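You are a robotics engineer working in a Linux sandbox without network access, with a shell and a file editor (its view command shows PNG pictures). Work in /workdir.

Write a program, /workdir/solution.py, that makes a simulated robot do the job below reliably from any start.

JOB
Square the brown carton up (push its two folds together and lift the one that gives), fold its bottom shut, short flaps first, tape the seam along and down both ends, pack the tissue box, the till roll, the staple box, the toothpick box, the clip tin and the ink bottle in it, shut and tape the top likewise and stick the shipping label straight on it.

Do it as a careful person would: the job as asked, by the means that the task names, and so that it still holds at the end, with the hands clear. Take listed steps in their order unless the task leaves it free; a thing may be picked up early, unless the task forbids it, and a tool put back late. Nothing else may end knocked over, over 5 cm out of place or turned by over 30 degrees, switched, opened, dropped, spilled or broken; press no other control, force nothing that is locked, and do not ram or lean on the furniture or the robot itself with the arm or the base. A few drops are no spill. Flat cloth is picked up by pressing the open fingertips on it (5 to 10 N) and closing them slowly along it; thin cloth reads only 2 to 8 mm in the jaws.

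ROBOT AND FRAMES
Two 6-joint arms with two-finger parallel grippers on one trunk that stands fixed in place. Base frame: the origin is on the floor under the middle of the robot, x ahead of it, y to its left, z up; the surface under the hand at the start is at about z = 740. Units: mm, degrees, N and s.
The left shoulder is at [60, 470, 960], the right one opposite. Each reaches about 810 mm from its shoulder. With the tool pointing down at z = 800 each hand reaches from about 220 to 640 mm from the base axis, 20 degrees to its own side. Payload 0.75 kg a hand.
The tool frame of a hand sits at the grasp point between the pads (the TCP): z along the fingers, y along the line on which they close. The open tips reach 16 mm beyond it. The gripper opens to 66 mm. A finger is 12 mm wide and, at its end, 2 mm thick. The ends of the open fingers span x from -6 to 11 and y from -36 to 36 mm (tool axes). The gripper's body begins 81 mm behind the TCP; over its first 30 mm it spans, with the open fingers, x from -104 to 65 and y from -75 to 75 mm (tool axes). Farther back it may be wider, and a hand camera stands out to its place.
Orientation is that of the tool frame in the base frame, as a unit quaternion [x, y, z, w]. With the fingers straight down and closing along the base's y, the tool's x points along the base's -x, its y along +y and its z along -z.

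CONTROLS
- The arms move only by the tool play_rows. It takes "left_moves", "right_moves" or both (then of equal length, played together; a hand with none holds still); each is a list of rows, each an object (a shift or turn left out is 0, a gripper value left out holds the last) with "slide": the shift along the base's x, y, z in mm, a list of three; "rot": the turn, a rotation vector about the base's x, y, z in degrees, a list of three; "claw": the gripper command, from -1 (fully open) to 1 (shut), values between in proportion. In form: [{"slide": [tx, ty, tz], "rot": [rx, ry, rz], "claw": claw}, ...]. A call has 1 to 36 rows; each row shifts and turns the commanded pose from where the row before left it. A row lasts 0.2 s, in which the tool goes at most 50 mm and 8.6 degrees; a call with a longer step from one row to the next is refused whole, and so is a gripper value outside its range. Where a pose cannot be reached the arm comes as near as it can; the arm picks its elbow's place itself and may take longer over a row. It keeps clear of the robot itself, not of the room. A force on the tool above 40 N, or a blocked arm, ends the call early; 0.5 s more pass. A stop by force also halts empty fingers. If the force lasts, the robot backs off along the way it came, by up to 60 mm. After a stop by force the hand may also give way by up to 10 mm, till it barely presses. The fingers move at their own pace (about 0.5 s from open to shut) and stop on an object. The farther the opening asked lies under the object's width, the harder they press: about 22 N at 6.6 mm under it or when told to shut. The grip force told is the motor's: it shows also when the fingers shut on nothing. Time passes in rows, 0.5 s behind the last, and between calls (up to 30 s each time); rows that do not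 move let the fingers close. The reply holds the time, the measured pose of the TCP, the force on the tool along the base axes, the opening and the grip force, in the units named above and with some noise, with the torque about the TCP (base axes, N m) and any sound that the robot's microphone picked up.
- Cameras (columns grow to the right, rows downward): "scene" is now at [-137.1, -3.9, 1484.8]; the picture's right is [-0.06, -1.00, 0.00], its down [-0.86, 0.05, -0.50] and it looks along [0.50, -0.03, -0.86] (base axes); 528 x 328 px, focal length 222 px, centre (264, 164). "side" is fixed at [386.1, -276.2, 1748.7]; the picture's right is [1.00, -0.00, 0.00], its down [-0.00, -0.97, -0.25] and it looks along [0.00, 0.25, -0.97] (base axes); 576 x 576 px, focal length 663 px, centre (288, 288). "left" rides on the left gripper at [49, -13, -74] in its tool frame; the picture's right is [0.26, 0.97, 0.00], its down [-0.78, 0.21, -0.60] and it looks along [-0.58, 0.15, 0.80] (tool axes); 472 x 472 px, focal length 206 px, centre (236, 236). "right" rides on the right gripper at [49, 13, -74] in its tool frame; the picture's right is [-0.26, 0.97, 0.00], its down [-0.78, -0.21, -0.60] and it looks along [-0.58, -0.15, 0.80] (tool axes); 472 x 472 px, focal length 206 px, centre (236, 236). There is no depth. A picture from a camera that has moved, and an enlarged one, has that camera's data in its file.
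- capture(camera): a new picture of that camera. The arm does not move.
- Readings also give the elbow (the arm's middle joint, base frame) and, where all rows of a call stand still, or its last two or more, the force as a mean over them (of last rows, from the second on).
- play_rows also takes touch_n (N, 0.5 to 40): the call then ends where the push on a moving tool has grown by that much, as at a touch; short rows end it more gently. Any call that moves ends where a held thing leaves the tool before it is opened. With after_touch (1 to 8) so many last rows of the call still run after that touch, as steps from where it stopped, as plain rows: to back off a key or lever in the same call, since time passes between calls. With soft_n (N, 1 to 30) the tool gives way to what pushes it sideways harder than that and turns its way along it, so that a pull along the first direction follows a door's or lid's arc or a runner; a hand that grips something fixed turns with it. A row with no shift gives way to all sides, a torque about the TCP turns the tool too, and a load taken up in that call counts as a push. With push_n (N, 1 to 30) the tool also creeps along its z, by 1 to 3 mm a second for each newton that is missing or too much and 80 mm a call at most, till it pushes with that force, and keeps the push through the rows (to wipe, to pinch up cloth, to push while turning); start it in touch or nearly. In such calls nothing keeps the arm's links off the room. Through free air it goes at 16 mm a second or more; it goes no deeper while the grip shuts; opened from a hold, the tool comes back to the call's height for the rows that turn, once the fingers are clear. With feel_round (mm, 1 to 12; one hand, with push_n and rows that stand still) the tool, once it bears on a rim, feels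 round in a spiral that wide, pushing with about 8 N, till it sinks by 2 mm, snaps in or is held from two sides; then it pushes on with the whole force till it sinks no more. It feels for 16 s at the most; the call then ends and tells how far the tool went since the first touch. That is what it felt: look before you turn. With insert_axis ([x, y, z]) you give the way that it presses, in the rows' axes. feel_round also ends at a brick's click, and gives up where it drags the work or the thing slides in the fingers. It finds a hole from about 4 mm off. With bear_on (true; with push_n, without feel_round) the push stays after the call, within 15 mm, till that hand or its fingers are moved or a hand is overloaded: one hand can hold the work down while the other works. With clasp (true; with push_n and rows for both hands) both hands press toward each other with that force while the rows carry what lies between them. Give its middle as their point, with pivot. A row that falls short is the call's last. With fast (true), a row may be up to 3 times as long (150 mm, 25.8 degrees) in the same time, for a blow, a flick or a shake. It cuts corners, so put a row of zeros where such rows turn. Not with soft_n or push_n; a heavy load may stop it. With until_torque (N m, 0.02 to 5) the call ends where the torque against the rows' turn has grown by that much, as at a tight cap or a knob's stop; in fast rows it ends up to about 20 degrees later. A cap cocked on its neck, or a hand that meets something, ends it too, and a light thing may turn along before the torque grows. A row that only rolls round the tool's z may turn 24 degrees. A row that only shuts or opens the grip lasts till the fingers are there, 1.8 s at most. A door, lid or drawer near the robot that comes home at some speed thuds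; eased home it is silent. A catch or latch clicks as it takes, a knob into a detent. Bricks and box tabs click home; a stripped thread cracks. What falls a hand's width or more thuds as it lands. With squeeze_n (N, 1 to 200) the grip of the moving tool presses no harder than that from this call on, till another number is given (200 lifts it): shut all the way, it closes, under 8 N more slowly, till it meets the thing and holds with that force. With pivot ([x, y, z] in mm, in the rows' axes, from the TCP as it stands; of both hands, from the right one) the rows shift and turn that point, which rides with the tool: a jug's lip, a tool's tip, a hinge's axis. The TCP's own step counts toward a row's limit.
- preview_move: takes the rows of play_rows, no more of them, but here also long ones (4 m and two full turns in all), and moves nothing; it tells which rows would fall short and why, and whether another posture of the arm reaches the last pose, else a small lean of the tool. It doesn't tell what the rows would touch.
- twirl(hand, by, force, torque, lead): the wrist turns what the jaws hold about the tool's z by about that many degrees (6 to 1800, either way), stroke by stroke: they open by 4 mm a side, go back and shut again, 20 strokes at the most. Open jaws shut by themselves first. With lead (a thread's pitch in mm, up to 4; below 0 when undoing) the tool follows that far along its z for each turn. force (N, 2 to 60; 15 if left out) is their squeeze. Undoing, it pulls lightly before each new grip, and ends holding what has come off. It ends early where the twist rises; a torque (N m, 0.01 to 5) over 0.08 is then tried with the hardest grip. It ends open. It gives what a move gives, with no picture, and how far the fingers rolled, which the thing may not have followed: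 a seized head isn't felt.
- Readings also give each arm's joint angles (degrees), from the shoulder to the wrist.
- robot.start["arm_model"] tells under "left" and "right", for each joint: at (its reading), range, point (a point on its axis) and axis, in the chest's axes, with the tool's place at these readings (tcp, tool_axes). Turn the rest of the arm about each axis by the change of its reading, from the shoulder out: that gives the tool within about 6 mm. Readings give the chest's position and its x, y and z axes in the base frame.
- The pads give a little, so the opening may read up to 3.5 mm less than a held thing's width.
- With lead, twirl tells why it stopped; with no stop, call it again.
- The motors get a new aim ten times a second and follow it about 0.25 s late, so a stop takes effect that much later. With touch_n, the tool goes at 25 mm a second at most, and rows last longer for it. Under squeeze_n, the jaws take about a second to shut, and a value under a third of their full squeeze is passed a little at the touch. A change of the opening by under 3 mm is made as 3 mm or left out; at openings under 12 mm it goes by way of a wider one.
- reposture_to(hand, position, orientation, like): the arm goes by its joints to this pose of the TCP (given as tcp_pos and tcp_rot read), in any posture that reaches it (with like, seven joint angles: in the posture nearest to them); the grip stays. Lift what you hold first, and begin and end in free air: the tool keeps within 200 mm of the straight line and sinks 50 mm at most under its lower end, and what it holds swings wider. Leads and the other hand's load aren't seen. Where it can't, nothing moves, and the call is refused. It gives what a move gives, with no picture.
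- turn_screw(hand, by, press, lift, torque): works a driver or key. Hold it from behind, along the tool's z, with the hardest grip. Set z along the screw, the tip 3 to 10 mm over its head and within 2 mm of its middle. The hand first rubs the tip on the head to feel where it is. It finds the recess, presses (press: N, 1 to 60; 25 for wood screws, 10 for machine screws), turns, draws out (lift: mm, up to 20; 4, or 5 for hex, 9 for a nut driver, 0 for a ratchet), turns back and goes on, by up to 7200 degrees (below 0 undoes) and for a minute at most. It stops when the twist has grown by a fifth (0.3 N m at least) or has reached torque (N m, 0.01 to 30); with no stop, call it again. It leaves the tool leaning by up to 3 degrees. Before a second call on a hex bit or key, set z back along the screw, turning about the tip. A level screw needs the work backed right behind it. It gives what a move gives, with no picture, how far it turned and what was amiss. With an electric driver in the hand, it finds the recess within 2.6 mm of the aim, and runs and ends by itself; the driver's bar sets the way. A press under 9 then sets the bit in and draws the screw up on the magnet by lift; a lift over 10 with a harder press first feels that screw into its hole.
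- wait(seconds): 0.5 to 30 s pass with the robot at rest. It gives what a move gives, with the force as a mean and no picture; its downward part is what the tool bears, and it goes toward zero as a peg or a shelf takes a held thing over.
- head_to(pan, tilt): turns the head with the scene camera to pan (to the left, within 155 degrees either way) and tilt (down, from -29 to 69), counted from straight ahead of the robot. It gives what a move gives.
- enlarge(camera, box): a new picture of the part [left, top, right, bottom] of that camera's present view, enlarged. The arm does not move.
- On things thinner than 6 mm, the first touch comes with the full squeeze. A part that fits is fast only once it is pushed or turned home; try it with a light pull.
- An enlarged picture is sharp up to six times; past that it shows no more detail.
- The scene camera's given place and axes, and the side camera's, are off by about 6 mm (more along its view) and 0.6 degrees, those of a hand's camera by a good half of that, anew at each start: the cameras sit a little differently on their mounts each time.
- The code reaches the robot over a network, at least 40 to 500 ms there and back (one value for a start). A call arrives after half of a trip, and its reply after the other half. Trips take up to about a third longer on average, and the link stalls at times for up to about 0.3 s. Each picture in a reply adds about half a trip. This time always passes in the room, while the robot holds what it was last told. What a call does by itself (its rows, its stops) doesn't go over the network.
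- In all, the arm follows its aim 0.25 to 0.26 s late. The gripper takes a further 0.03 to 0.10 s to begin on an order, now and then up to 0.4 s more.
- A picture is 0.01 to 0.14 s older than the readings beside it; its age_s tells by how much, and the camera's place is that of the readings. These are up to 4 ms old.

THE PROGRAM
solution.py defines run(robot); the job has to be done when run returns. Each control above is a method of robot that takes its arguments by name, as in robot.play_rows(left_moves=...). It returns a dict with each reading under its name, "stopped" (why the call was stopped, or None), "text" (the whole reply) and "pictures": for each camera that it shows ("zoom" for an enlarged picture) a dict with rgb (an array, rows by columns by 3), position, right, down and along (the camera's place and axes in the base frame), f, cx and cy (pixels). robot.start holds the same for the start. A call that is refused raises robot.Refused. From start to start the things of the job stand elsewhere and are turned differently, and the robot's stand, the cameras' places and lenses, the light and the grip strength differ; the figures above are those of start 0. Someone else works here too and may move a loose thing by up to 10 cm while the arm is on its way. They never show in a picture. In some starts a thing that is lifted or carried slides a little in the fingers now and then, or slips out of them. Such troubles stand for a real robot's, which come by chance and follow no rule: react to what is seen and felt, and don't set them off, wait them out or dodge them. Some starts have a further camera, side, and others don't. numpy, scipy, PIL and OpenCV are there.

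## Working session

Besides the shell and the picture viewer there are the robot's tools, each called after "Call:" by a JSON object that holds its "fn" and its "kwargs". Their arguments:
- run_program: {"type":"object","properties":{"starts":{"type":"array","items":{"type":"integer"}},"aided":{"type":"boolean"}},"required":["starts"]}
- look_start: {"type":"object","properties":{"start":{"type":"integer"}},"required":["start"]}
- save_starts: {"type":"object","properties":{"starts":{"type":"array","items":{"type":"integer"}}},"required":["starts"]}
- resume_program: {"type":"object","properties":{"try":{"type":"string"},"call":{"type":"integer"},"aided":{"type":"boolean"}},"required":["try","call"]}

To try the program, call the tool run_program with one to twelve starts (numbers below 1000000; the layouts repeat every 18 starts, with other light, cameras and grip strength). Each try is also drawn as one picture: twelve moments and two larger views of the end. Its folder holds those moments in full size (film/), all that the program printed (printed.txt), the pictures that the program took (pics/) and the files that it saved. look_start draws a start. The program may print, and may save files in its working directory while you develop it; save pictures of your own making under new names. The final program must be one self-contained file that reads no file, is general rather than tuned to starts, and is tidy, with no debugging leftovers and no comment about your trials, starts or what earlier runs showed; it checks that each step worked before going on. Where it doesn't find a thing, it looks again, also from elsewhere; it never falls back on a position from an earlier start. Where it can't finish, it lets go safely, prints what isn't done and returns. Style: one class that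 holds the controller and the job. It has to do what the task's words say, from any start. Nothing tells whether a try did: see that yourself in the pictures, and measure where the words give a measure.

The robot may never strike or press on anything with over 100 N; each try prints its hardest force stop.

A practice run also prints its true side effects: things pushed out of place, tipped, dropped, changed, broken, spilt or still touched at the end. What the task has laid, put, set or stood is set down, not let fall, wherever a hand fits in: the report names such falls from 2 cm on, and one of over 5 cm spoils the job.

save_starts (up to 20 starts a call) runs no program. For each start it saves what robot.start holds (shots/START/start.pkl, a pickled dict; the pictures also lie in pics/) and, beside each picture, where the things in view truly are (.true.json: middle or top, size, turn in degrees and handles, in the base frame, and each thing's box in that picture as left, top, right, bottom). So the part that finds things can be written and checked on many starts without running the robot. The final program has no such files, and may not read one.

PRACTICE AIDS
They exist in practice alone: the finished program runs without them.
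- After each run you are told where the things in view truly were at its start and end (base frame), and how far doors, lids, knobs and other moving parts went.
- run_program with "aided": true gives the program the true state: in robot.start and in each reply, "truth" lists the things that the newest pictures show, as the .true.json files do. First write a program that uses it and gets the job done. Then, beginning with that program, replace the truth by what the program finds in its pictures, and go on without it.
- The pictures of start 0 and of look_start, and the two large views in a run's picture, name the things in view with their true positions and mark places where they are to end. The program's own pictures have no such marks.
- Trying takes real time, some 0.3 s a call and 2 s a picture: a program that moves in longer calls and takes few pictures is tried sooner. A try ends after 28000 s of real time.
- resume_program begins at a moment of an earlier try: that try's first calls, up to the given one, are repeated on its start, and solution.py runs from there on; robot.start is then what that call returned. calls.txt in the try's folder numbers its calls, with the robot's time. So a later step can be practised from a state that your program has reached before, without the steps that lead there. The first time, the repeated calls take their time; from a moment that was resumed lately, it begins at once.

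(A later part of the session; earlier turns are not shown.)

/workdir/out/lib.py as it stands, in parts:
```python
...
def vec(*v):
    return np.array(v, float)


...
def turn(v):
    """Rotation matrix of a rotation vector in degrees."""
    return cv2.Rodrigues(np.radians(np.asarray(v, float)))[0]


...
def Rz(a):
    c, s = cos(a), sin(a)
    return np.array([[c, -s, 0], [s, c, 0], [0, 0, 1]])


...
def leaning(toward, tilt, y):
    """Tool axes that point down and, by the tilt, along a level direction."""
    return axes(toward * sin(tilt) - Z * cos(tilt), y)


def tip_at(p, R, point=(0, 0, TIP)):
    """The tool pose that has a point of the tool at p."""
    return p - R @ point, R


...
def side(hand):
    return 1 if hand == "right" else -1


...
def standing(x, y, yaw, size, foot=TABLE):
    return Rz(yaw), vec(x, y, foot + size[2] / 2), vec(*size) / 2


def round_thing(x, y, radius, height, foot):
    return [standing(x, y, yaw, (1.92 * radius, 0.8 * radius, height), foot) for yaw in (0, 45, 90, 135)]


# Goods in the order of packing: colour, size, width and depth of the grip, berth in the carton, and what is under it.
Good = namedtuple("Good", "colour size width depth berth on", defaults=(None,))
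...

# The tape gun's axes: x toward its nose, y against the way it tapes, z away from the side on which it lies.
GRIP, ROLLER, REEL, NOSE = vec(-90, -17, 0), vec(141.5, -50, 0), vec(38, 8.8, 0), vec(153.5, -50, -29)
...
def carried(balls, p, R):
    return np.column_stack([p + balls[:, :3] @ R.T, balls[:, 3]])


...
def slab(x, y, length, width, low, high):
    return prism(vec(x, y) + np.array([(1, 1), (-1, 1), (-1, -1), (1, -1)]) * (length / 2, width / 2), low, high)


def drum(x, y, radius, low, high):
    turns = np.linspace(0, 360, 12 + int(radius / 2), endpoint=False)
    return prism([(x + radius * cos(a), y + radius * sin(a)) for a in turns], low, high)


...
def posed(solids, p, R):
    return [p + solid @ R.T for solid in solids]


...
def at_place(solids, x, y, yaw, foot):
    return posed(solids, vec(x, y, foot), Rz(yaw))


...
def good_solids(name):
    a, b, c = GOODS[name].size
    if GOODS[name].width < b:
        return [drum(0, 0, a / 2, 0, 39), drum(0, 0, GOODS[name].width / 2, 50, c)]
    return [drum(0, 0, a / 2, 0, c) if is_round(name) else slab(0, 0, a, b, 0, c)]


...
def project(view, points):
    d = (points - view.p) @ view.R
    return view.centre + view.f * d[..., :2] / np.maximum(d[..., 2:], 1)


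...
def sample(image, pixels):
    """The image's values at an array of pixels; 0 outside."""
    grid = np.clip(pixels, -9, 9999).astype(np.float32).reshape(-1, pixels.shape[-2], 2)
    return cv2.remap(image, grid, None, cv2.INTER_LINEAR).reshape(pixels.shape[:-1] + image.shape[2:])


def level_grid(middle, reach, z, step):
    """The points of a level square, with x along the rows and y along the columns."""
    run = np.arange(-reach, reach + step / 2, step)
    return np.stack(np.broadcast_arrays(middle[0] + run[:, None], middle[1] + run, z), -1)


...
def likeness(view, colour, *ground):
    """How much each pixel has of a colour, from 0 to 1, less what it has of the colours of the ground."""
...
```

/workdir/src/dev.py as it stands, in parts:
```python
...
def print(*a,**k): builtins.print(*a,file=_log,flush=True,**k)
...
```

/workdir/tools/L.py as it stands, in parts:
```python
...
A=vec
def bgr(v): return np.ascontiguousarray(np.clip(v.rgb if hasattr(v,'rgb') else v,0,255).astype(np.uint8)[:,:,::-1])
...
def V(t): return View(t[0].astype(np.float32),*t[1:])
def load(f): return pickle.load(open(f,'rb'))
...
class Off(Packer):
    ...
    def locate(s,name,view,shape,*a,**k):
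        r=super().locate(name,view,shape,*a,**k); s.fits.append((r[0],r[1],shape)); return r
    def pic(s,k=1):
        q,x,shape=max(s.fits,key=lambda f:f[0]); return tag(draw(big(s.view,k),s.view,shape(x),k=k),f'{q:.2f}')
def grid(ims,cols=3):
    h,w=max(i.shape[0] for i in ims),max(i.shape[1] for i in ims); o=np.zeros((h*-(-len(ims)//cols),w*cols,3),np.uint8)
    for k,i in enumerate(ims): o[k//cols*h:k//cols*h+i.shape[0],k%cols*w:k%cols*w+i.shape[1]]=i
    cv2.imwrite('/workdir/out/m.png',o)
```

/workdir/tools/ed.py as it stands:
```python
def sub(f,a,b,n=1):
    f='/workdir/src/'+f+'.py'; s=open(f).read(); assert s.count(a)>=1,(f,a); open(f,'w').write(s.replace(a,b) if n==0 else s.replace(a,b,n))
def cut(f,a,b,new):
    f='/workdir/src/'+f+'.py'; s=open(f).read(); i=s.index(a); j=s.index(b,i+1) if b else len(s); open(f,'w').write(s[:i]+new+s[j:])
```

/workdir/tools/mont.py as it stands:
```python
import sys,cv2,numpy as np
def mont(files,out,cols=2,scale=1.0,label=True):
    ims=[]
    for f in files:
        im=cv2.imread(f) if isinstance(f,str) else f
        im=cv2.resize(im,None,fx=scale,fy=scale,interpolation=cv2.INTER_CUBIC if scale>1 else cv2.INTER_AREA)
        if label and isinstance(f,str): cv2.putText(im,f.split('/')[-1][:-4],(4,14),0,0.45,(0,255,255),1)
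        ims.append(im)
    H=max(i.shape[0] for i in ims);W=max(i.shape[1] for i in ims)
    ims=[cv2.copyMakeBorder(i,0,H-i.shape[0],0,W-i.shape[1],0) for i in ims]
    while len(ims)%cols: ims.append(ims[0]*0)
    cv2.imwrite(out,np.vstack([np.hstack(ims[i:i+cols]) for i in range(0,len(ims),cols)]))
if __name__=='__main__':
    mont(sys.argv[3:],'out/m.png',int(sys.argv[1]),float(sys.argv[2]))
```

```bash
cd /workdir && sed -n '/^def spots/,/^def [a-r]/p; /^def good_solids/,/^def drooping/p; /^def at_place/,/^$/p; /^def posed/,/^$/p; /^def slab/,/^$/p; /^def drum/,/^$/p;/^Solid/p' src/2_sight.py; grep "^def " src/2_sight.py | cut -c5- | tr '\n' ' '
```

```text
def slab(x, y, length, width, low, high):
    return prism(vec(x, y) + np.array([(1, 1), (-1, 1), (-1, -1), (1, -1)]) * (length / 2, width / 2), low, high)

def drum(x, y, radius, low, high):
    turns = np.linspace(0, 360, 12 + int(radius / 2), endpoint=False)
    return prism([(x + radius * cos(a), y + radius * sin(a)) for a in turns], low, high)

def posed(solids, p, R):
    return [p + solid @ R.T for solid in solids]

def at_place(solids, x, y, yaw, foot):
    return posed(solids, vec(x, y, foot), Rz(yaw))

def good_solids(name):
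    a, b, c = GOODS[name].size
    if GOODS[name].width < b:
        return [drum(0, 0, a / 2, 0, 39), drum(0, 0, GOODS[name].width / 2, 50, c)]
    return [drum(0, 0, a / 2, 0, c) if is_round(name) else slab(0, 0, a, b, 0, c)]


def good_colours(name):
    return [GOODS[name].colour, "card"] + ["grey"] * (not is_round(name))


def first_hit(solids, origin, directions):
    """The multiple of each direction at which its ray meets a solid, and the normal there."""
    nearest, facing = np.full(len(directions), 1e9), np.zeros((len(directions), 3))
    for low, high in solids:
        up = high[0] - low[0]
        normals = np.vstack([np.cross(np.roll(low, -1, 0) - low, up), up, -up])
        normals /= np.linalg.norm(normals, axis=1, keepdims=True)
        slope = normals @ directions.T + 1e-12
        reach = ((np.vstack([low, high[0], low[0]]) - origin) * normals).sum(1)[:, None] / slope
        enter, leave = np.where(slope < 0, reach, 0), np.where(slope > 0, reach, 1e9).min(0)
        hit = (enter.max(0) < np.minimum(leave, nearest)) & (enter.max(0) > 0)
        nearest[hit], facing[hit] = enter[:, hit].max(0), normals[enter[:, hit].argmax(0)]
    return nearest, facing


def edge_marks(solids, step):
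    """Marks along the solids' edges: the numbers of an edge's two corners and the part of the way between them."""
    ends, first = [], 0
    for n in (solid.shape[1] for solid in solids):
        ends += [(first + a, first + b) for i in range(n) for a, b in ((i, (i + 1) % n), (n + i, n + (i + 1) % n), (i, n + i))]
        first += 2 * n
    lengths = np.linalg.norm(np.diff(np.vstack([solid.reshape(-1, 3) for solid in solids])[ends], axis=1)[:, 0], axis=1)
    return np.array([(a, b, (k + 0.5) / count) for (a, b), count in zip(ends, np.ceil((lengths - 3.6) / step))
                     for k in range(int(count))])


def placed(solids, marks, on=0.0):
    a, b = np.vstack([solid.reshape(-1, 3) for solid in solids])[marks[:, :2].T.astype(int)]
    return a + (b - a) * (marks[:, 2:] + on)


# Pictures. A view is a picture with its camera's place p and axes R (right, down, along).

View = namedtuple("View", "rgb p R f centre")
BROWN, CHANCE = (1.24, 0.99, 0.76), 0.25


def view_of(picture, gains=1):
    R = Rotation.from_matrix(np.column_stack([picture[k] for k in ("right", "down", "along")])).as_matrix()
    rgb = cv2.GaussianBlur(np.float32(np.asarray(picture["rgb"]) * gains), (0, 0), 0.6)
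    return View(rgb, vec(*picture["position"]), R, picture["f"], vec(picture["cx"], picture["cy"]) - 0.5)


def nudged(view, by):
    return view._replace(p=view.p + by[:3], R=turn(by[3:]) @ view.R)


def project(view, points):
    d = (points - view.p) @ view.R
    return view.centre + view.f * d[..., :2] / np.maximum(d[..., 2:], 1)


def rays(view, pixels):
    return np.concatenate([(pixels - view.centre) / view.f, np.ones_like(pixels[..., :1])], -1) @ view.R.T


def on_level(view, pixels, z):
    d = rays(view, pixels)
    return view.p + d * (z - view.p[2]) / d[..., 2:]


def shown(view, pixels, border=3):
    return ((pixels > border) & (pixels < np.array(view.rgb.shape[1::-1]) - 1 - border)).all(-1)


def sample(image, pixels):
    """The image's values at an array of pixels; 0 outside."""
    grid = np.clip(pixels, -9, 9999).astype(np.float32).reshape(-1, pixels.shape[-2], 2)
    return cv2.remap(image, grid, None, cv2.INTER_LINEAR).reshape(pixels.shape[:-1] + image.shape[2:])


def level_grid(middle, reach, z, step):
    """The points of a level square, with x along the rows and y along the columns."""
    run = np.arange(-reach, reach + step / 2, step)
    return np.stack(np.broadcast_arrays(middle[0] + run[:, None], middle[1] + run, z), -1)


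def balance(view, points, colour=(1, 1, 1)):
    """The gains that give most of some points a known colour in a camera's pictures."""
    seen = sample(view.rgb, project(view, points)).reshape(-1, 3)
    seen = np.vstack([seen[seen.max(1) > 40], colour])
    return colour / np.median(seen / seen.mean(1, keepdims=True), 0)


def warmth(rgb):
    """About 0.18 on card and wood, about 0 on grey."""
    return (rgb[..., 0] - rgb[..., 2]) / (rgb.sum(-1) + 25)


def seen_edges(view, solids, step, clutter=((), ())):
    """The marks on the edges that a view shows, their outward normals in the picture, and which are on the outline.

    The clutter is the solids and the balls that may hide them."""
    marks = edge_marks(solids, step)
    at, depth = project(view, placed(solids, marks)), (placed(solids, marks) - view.p) @ view.R[:, 2]
    along = project(view, placed(solids, marks, 0.01)) - at + 1e-9
    normal = along[:, ::-1] * (-1, 1) / np.linalg.norm(along, axis=1, keepdims=True)
    (a, face_a), (b, face_b) = (first_hit(solids, view.p, rays(view, at + k * normal)) for k in (0.01, -0.01))
    normal[a < b] *= -1
    keep = shown(view, at) & (np.minimum(a, b) > depth - 1.5) & ((np.abs(a - b) > 2.5) | ((face_a * face_b).sum(1) < 0.8))
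    keep &= first_hit(clutter[0], view.p, rays(view, at))[0] > depth - 6
    if len(clutter[1]):
        far = (clutter[1][:, :3] - view.p) @ view.R[:, 2]
        behind = cdist(at, project(view, clutter[1][:, :3])) < view.f * (clutter[1][:, 3] + 4) / far
        keep &= ~(behind & (far < depth[:, None]) & (far > 25)).any(1)
    return marks[keep], normal[keep], np.maximum(a, b)[keep] > 1e8


# Colours: the hue and how far it may be off, and the least and most saturation and brightness.
COLOURS = {"card": (26, 10, 0.22, 0.64, 0.15, 9), "grey": (0, 360, -1, 0.07, 0.35, 1.3), "white": (0, 360, -1, 0.16, 1.2, 9),
           "red": (0, 14, 0.5, 2, 0.2, 9), "yellow": (47, 10, 0.45, 2, 0.2, 9),
           "green": (155, 35, 0.1, 2, 0.3, 9), "blue": (212, 10, 0.18, 2, 0.4, 9), "ink": (232, 10, 0.45, 2, 0.2, 9)}


def likeness(view, colour, *ground):
    """How much each pixel has of a colour, from 0 to 1, less what it has of the colours of the ground."""
    h, s, v = cv2.split(cv2.cvtColor(view.rgb, cv2.COLOR_RGB2HSV))
    v = v / max(30, np.percentile(v[::4, ::4], 65))

    def share(hue, off, pale, deep, dark, bright):
        within = [(off - np.abs(wrap(h - hue))) / 6, (s - pale) / 0.08, (deep - s) / 0.08, (v - dark) / 0.2, (bright - v) / 0.2]
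        return np.clip(np.min(within, 0) + 0.5, 0, 1)

    return np.float32(share(*COLOURS[colour]) - sum(share(*COLOURS[other]) for other in ground))


def edge_profiles(view, at, normal, run, tint):
    """How sharp an edge runs across each normal at each distance, from 0 to 1; less where the tint is not inside it."""
    sideways = normal[:, ::-1] * (-1, 1)
    lines = at[:, None] + run[:, None] * normal[:, None]
    strips = np.array([sample(view.rgb, lines + k * sideways[:, None]) for k in (-1.5, 0, 1.5)])
    across = np.linalg.norm(gaussian_filter1d(strips.mean(0), 1.2, axis=1, order=1), axis=2) * 2
    along = np.linalg.norm(strips[0] - strips[2], axis=2) / 3
    sharp = np.maximum(0, across - along) / (gaussian_filter1d(strips[1].mean(2), 6, axis=1) + 30)
    peaks = (across == maximum_filter1d(across, 3, axis=1)) * shown(view, lines) * sharp / (sharp + 0.03)
    inside = 1 if tint is None else sample(tint, lines - 2.5 * normal[:, None])
    return peaks * (0.8 + 0.2 * inside) + np.minimum(inside, 0) * (0.2 + 0.5 * peaks)


def fit(view, shape, guess, spread, tint=None, clutter=((), ())):
    """The numbers near a guess for which a shape's edges lie on the picture's, how well (0 to 1), and over what length."""
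    x, spread, dice = np.array(guess, float), np.array(spread, float), np.random.default_rng(0)
    step = max(4, np.ptp(np.hstack(shape(x)), axis=(0, 1)).max() / 22)
    for scale, width in ((1, 4), (0.35, 2.2), (0.12, 1.5)):
        marks, normal, outer = seen_edges(view, shape(x), step, clutter)
        if len(marks) < 20:
            return 0.0, x, 0.0
        at, weight = project(view, placed(shape(x), marks)), (1 + outer) / ((1 + outer).sum() + 12)
        slopes = np.array([((project(view, placed(shape(x + d), marks)) - at) * normal).sum(1) * 100 for d in np.diag(spread / 100)])
        reach = int(np.clip(2.5 * scale * np.linalg.norm(slopes, axis=0).max(), 6, 60))
        run, tent = np.arange(-reach, reach + 0.1, 0.5), -(np.arange(-8, 9) / 2 / width) ** 2
        profiles = grey_dilation(edge_profiles(view, at, normal, run, tint), structure=tent[None])
        mean, scatter = np.zeros(len(x)), np.eye(len(x)) * scale ** 2
        for count in (1500, 500, 300, 200, 200, 200):
            tries = dice.multivariate_normal(mean, scatter, count)
            cells = np.clip(2 * (tries @ slopes + reach) + 0.5, 0, 4 * reach).astype(int)
            scores = profiles[np.arange(len(at)), cells] @ weight
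            best = tries[np.argsort(0.003 * ((tries + (x - guess) / spread) ** 2).sum(1) - scores)[:24]]
            mean, scatter = best[:8].mean(0), np.cov(best.T) + scatter / 8
        x = x + mean * spread
    return float(scores.max()), x, (scores.max() - CHANCE) * (1 + outer).sum() * step


def spots(view, tint, z):
def spots(view, tint, z):
    """The places on a level at which a view shows much of a tint, the likeliest first."""
    """The places on a level at which a view shows much of a tint, the likeliest first."""
    grid = level_grid((450, -150), 600, z, 4)
    grid = level_grid((450, -150), 600, z, 4)
    amount = cv2.GaussianBlur(sample(np.maximum(tint, 0), project(view, grid)), (0, 0), 3)
    amount = cv2.GaussianBlur(sample(np.maximum(tint, 0), project(view, grid)), (0, 0), 3)
    peaks = (amount == cv2.dilate(amount, np.ones((9, 9)))) & (amount > 0.12)
    peaks = (amount == cv2.dilate(amount, np.ones((9, 9)))) & (amount > 0.12)
    return grid[peaks][np.argsort(-amount[peaks])]
    return grid[peaks][np.argsort(-amount[peaks])]




def card_edges(view, at, normal, reach):
def card_edges(view, at, normal, reach):
    """Where card gives way to grey along each normal, and whether it does."""
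    run = np.arange(-reach - 3, reach + 3.1, 0.5)
    strip = sample(view.rgb, at[:, None] + run[:, None] * normal[:, None])
    warm = warmth(strip)
    fall = -gaussian_filter1d(warm, 1.5, axis=1, order=1)
    i, j = np.arange(len(at)), fall[:, 6:-6].argmax(1) + 6
    found = (warm[i, j - 6] - warm[i, j + 6] > 0.08) & (strip[i, j + 6].mean(1) > 0.3 * strip[i, j - 6].mean(1))
    a, b, c = fall[i, j - 1], fall[i, j], fall[i, j + 1]
    return at + normal * (run[j] + 0.5 * np.clip((a - c) / (2 * (a - 2 * b + c) - 1e-9), -1, 1))[:, None], found


def register(view, place):
    """The view moved till it sees the flat carton at a place, and that pose's covariance; or None."""
    def outline(view, step):
        marks, normal, outer = seen_edges(view, solids, step)
        outer &= first_hit(solids, view.p, rays(view, project(view, placed(solids, marks)) + 8 * normal))[0] > 1e8
        return placed(solids, marks[outer]), normal[outer]

    solids = solids_of(flat_carton(*place))
    points, normal = outline(view, 16)
    if len(points) < 30:
        return None
    at = project(view, points)
    probes = rays(view, np.array([at - 7 * normal, at + 7 * normal]))
    turns = np.stack(np.meshgrid(*[np.arange(-12, 13, 2.0)] * 3), -1).reshape(-1, 3)
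    turned = np.einsum("snj,tji->tsni", probes, Rotation.from_rotvec(np.radians(turns)).as_matrix())
    card = np.clip((warmth(view.rgb) - 0.09) / 0.05, -1, 1) * (view.rgb.mean(2) > 40)
    votes = sample(card, project(view, view.p + turned)).mean(2)
    by = np.r_[0, 0, 0, turns[np.argmax(votes[:, 0] - votes[:, 1])]]
    for reach in (10, 7, 5, 3, 3):
        points, normal = outline(nudged(view, by), 8)
        if len(points) < 50:
            return None
        edge, found = card_edges(view, project(nudged(view, by), points), normal, reach)

        def misses(x):
            return np.r_[((project(nudged(view, x), points) - edge) * normal).sum(1)[found], x[:3] / 25, x[3:] / 8]

        fit = least_squares(misses, by, loss="cauchy", f_scale=max(0.5, reach / 8))
        by = fit.x
    miss = np.abs(fit.fun[:-6])
    if (miss < 0.7).sum() < 60 or np.median(miss) > 0.3:
        return None
    return nudged(view, by), np.linalg.inv(fit.jac.T @ fit.jac)


def best_match(image, patterns):
    """The pattern that best matches an image somewhere: score, key, and the place of its middle."""
    found = []
    for key, pattern in patterns.items():
        _, score, _, (col, row) = cv2.minMaxLoc(cv2.matchTemplate(image, pattern.astype(np.float32), cv2.TM_CCORR))
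        found.append((score, key, (row + len(pattern) // 2, col + len(pattern) // 2)))
    return max(found)


def find_flat_carton(view):
    """The rough place of the flat carton in a view of the table, or None."""
    grid, around = level_grid((480, -150), 560, TABLE + 8, 4), level_grid((0, 0), 256, 0, 4)
    card = np.clip((warmth(sample(view.rgb, project(view, grid))) - 0.09) / 0.05, -1, 1)
    patterns = {}
    for yaw in range(-150, -29, 3):
        out = (np.abs(around @ Rz(yaw))[..., :2] - (185, 130)).max(2)
        inner, outer = out < 0, (out > 0) & (out < 20)
        patterns[yaw] = inner / inner.sum() - outer / outer.sum()
    score, yaw, cell = best_match(card, patterns)
    return np.r_[(grid[cell] - Rz(yaw)[:, 0] * SHORT)[:2], yaw] if score > 1.1 else None


def table_edge(view, y):
    """How far ahead the table's top begins, or comes into view, at some y."""
    ahead, steps = np.arange(180, 400, 2.0), []
    for slant in range(-10, 11):
        line = vec(0, y, TABLE) + np.outer(np.arange(-350, 350, 5), Rz(slant)[:, 1])
        near, far = (np.log(20 + sample(view.rgb, project(view, line + X * (ahead[:, None, None] + d))).mean(2)) for d in (-4, 4))
        steps.append(np.percentile(far - near, 35, axis=1))
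    step = np.max(steps, 0)
    return ahead[(step == maximum_filter1d(step, 5)) & (step >= min(0.12, step.max()))].max()
prism(polygon, low, high): slab(x, y, length, width, low, high): drum(x, y, radius, low, high): solids_of(blocks): posed(solids, p, R): at_place(solids, x, y, yaw, foot): drooping(p, R, aside, ahead, yaw, *droops): good_solids(name): good_colours(name): first_hit(solids, origin, directions): edge_marks(solids, step): placed(solids, marks, on=0.0): view_of(picture, gains=1): nudged(view, by): project(view, points): rays(view, pixels): on_level(view, pixels, z): shown(view, pixels, border=3): sample(image, pixels): level_grid(middle, reach, z, step): balance(view, points, colour=(1, 1, 1)): warmth(rgb): seen_edges(view, solids, step, clutter=((), ())): likeness(view, colour, *ground): edge_profiles(view, at, normal, run, tint): fit(view, shape, guess, spread, tint=None, clutter=((), ())): spots(view, tint, z): card_edges(view, at, normal, reach): register(view, place): best_match(image, patterns): find_flat_carton(view): table_edge(view, y): 
```

```bash
cd /workdir && grep -l "left the tool" runs/*/log.txt | while read f; do echo "$f $(grep -B2 'left the tool' $f | sed 's/  */ /g' | cut -c1-70 | tr '\n' '|')"; done | cut -c1-260; grep -c "" runs/11[03]*/log.txt runs/104*/log.txt | tr '\n' ' ' | sed 's/runs.//g; s/.log.txt//g; s/_start/ /g'; grep -l "pack t=" runs/1*/log.txt | tr '\n' ' '| sed 's/runs.//g; s/.log.txt//g'; ls runs/113_start71 | grep -v "^v_\|^d_\|^ck_"
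```

```text
runs/104_start39/log.txt [146] box U [ 373 -126 -73 88 -1 107 -1 93] q=0.70 off [-2 9 0 0] err |[152] grip left 2.5 23.7| [159] STOP stopped in row 4 (left hand): the held thing left the tool|
runs/110_start46/log.txt [155] box U [ 377 -197 -72 89 57 87 -4 84] q=0.52x34 off [0 4 0 1] err|[159] box U [ 380 -200 -74 90 58 83 81 83] q=0.46x33 off [ 3 -3 -2 1] | [163] STOP stopped in row 4 (left hand): the held thing left the tool| [164] STOP stopped in
runs/110_start47/log.txt [373] closer left tissue box [ 1.5 1.4 -0.2 -5.1] q=0.65|[380] grip left 47.4 8.1| [381] STOP stopped in row 6 (left hand): the held thing left the tool|
runs/113_start71/log.txt [318] grip right 4.0 14.8|CHECKPOINT 322 pack t=614| [341] STOP stopped in row 7 (left hand): the held thing left the tool|
110 37:184 110 41:8 110 46:24 110 47:230 110 48:195 110 50:206 110 51:200 110 52:33 110 53:193 110 54:186 113 59:159 113 60:83 113 63:13 113 64:16 113 65:43 113 67:90 113 68:157 113 70:109 113 71:553 113 72:149 104 36:65 104 38:154 104 39:18 104 40:1 104 42:65 104 43:82 104 44:19 104 45:159 103_start15 104_start38 104_start43 104_start45 110_start37 110_start47 110_start48 110_start50 110_start51 110_start53 110_start54 113_start59 113_start60 113_start67 113_start68 113_start71 113_start72 calls.txt
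film
film.png
log.txt
pics
printed.txt
solution.py
```

```bash
cd /workdir && cp -r src old/src_119 && cat > /tmp/e.py <<'E'
exec(open('/workdir/tools/ed.py').read())
cut('2_shapes','# Goods in the order','# The tape gun','''# Goods in the order of packing: colour, size, width and depth of the grip, berth in the carton, what is under it there,
# and the turn by which it has tumbled.
Good = namedtuple("Good", "colour size width depth berth on tumble", defaults=(None, (0, 0, 0)))
GOODS = {"staple box": Good("yellow", (64, 38, 26), 38, 14, (-51, -28, 223)),
         "toothpick box": Good("blue", (60, 34, 30), 34, 15, (-51, -28, 223), "staple box"),
         "tissue box": Good("green", (70, 46, 40), 46, 16, (54, 28, 47)),
         "clip tin": Good("red", (48, 48, 28), 48, 15, (54, 28, 47), "tissue box"),
         "till roll": Good("white", (45, 45, 57), 45, 16, (-61, 39, 133)),
         "ink bottle": Good("ink", (32, 32, 63), 18, 11, (5, -49, 257))}
STOWING_TILT = 28


def is_round(good):
    return good.size[0] == good.size[1]


def tumbled(good):
    """The ways in which one of the goods may lie after a fall: pitched over, or on its side."""
    a, b, c = good.size
    ways = [good._replace(size=(c, b, a), width=b, depth=min(27, a / 2 + 4), tumble=(0, 90, 0))]
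    return ways if is_round(good) else ways + [good._replace(size=(a, c, b), width=c, tumble=(90, 0, 0))]


def good_blocks(good, x, y, yaw, foot):
    size = good.size
    return round_thing(x, y, size[0] / 2, size[2], foot) if is_round(good) else [standing(x, y, yaw, size, foot)]


def good_balls(good, x, y, yaw, foot):
    (a, b, _), r = good.size, min(good.size) / 2
    return carried(np.array([(i * (a / 2 - r), j * (b / 2 - r), r, r + 2) for i in (-1, 1) for j in (-1, 1)]),
                   vec(x, y, foot), Rz(yaw))


def taking(good, x, y, yaw, foot, tilt):
    """The tool pose that has one of the goods between the fingertips."""
    return tip_at(vec(x, y, foot + good.size[2] - good.depth), Rz(yaw) @ leaning(X, tilt, Y))


''')
cut('2_sight','def good_solids','def first_hit','''def good_solids(good):
    R = turn(good.tumble).round()
    a, b, c = np.abs(R @ good.size)
    parts = [drum(0, 0, a / 2, 0, c) if a == b else slab(0, 0, a, b, 0, c)]
    if good.colour == "ink":
        parts = [drum(0, 0, a / 2, 0, 39), drum(0, 0, 9, 50, c)]
    return posed(parts, (Z * good.size[2] - R[:, 2] * c) / 2, R)


def good_colours(good):
    return [good.colour, "card"] + ["grey"] * (good.colour in ("yellow", "green", "blue"))


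''')
sub('2_sight','level_grid((450, -150), 600, z, 4)','level_grid((450, -100), 660, z, 4)')
E
python3 /tmp/e.py; cat > /tmp/a.py <<'E'
exec(open('/workdir/tools/L.py').read())
ims=[]
for f in ('0346_seek','0386_seek','0354_closer','0394_closer'):
    b=Off(f'runs/113_start71/v_{f}.pkl'); t=[t for t in b.d['truth'] if t['name']=='staple box']; t=t and t[0]
    c=A(*t['centre']) if t else c; g=GOODS['staple box']; print(f,t and (t['centre'],t['yaw'],t['tilt']),end=' ')
    for good in [g]+tumbled(g):
        q,x,l=b.locate('staple box',b.view,lambda x:at_place(good_solids(good),*x,748),[(c[0]-7,c[1]-1,y) for y in range(0,180,30)],(8,8,12),likeness(b.view,*good_colours(g)))
        print(f'{q:.2f}/{l:.0f}',x,end=' ')
    print()
    im=b.pic(2); u=(2*project(b.view,c)).astype(int); ims.append(im[max(0,u[1]-130):u[1]+130,max(0,u[0]-130):u[0]+130])
grid(ims,4)
E
python3 /tmp/a.py
```

```text
0346_seek ([351.0, 108.0, 767.0], -4.0, 90) 0.38/53 [339.6  90.1  89.8] 0.30/30 [338.  107.6  83.9] 0.66/253 [344.1 106.3 176.6] 
0386_seek ([354.0, 133.0, 767.0], -5.0, 90) 0.61/180 [347.4 140.6  -4.5] 0.27/11 [360.4 132.2  85.6] 0.68/208 [347.7 133.4  -6. ] 
0354_closer ([351.0, 108.0, 767.0], -4.0, 90) 0.26/8 [340.  114.   -6.2] 0.20/-23 [349.5 111.2  86.4] 0.50/107 [343.6 107.3 175. ] 
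0394_closer ([354.0, 132.0, 767.0], -5.0, 88) 0.40/63 [324.  126.6 175.6] 0.33/50 [357.7 131.8  85.1] 0.41/78 [344.9 132.9  -4.2] 
```

View /workdir/out/m.png

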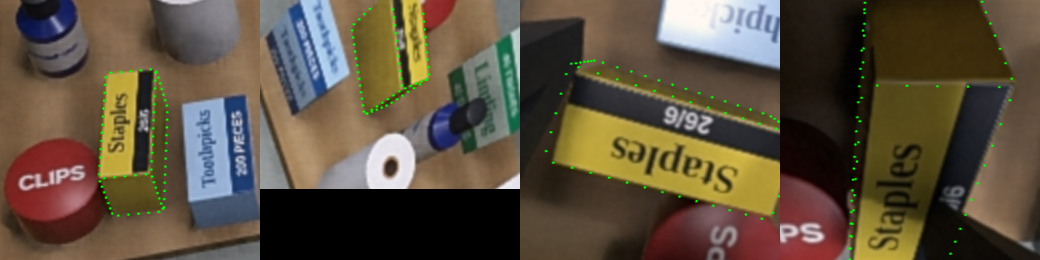

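```bash
cd /workdir && cat > /tmp/a.py <<'E'
exec(open('/workdir/tools/L.py').read())
ims=[]
for f in sorted(glob.glob('runs/113_start67/v_*_seek.pkl')):
    d=load(f)
    if d['args'][0]!='staple box' or f<'runs/113_start67/v_0360': continue
    v=V(d['view']); t=[t for t in d['truth'] if t['name']=='staple box']; print(f[-13:],t and (t[0]['centre'],t[0]['yaw']))
    ims.append(bgr(sample(v.rgb,project(v,level_grid((660,170),130,770,1)[::-1,::-1]))))
grid(ims,4)
print(Off(f).goods)
E
python3 /tmp/a.py
```

```text
0380_seek.pkl ([704.0, 195.0, 761.0], -115.0)
0393_seek.pkl ([720.0, 189.0, 761.0], -95.0)
0406_seek.pkl ([733.0, 190.0, 761.0], -78.0)
0438_seek.pkl ([733.0, 190.0, 761.0], -78.0)
{'staple box': array([729.5, 191.6, 101.4, 748. ]), 'toothpick box': array([560.1, 261.3,  65. , 748. ]), 'tissue box': array([661. , 107.9,  64.9, 748. ]), 'clip tin': array([573.5, 415.4,   0. , 740. ]), 'till roll': array([519.8, 173.5,   0. , 748. ]), 'ink bottle': array([516., 480., -30., 740.])}
```

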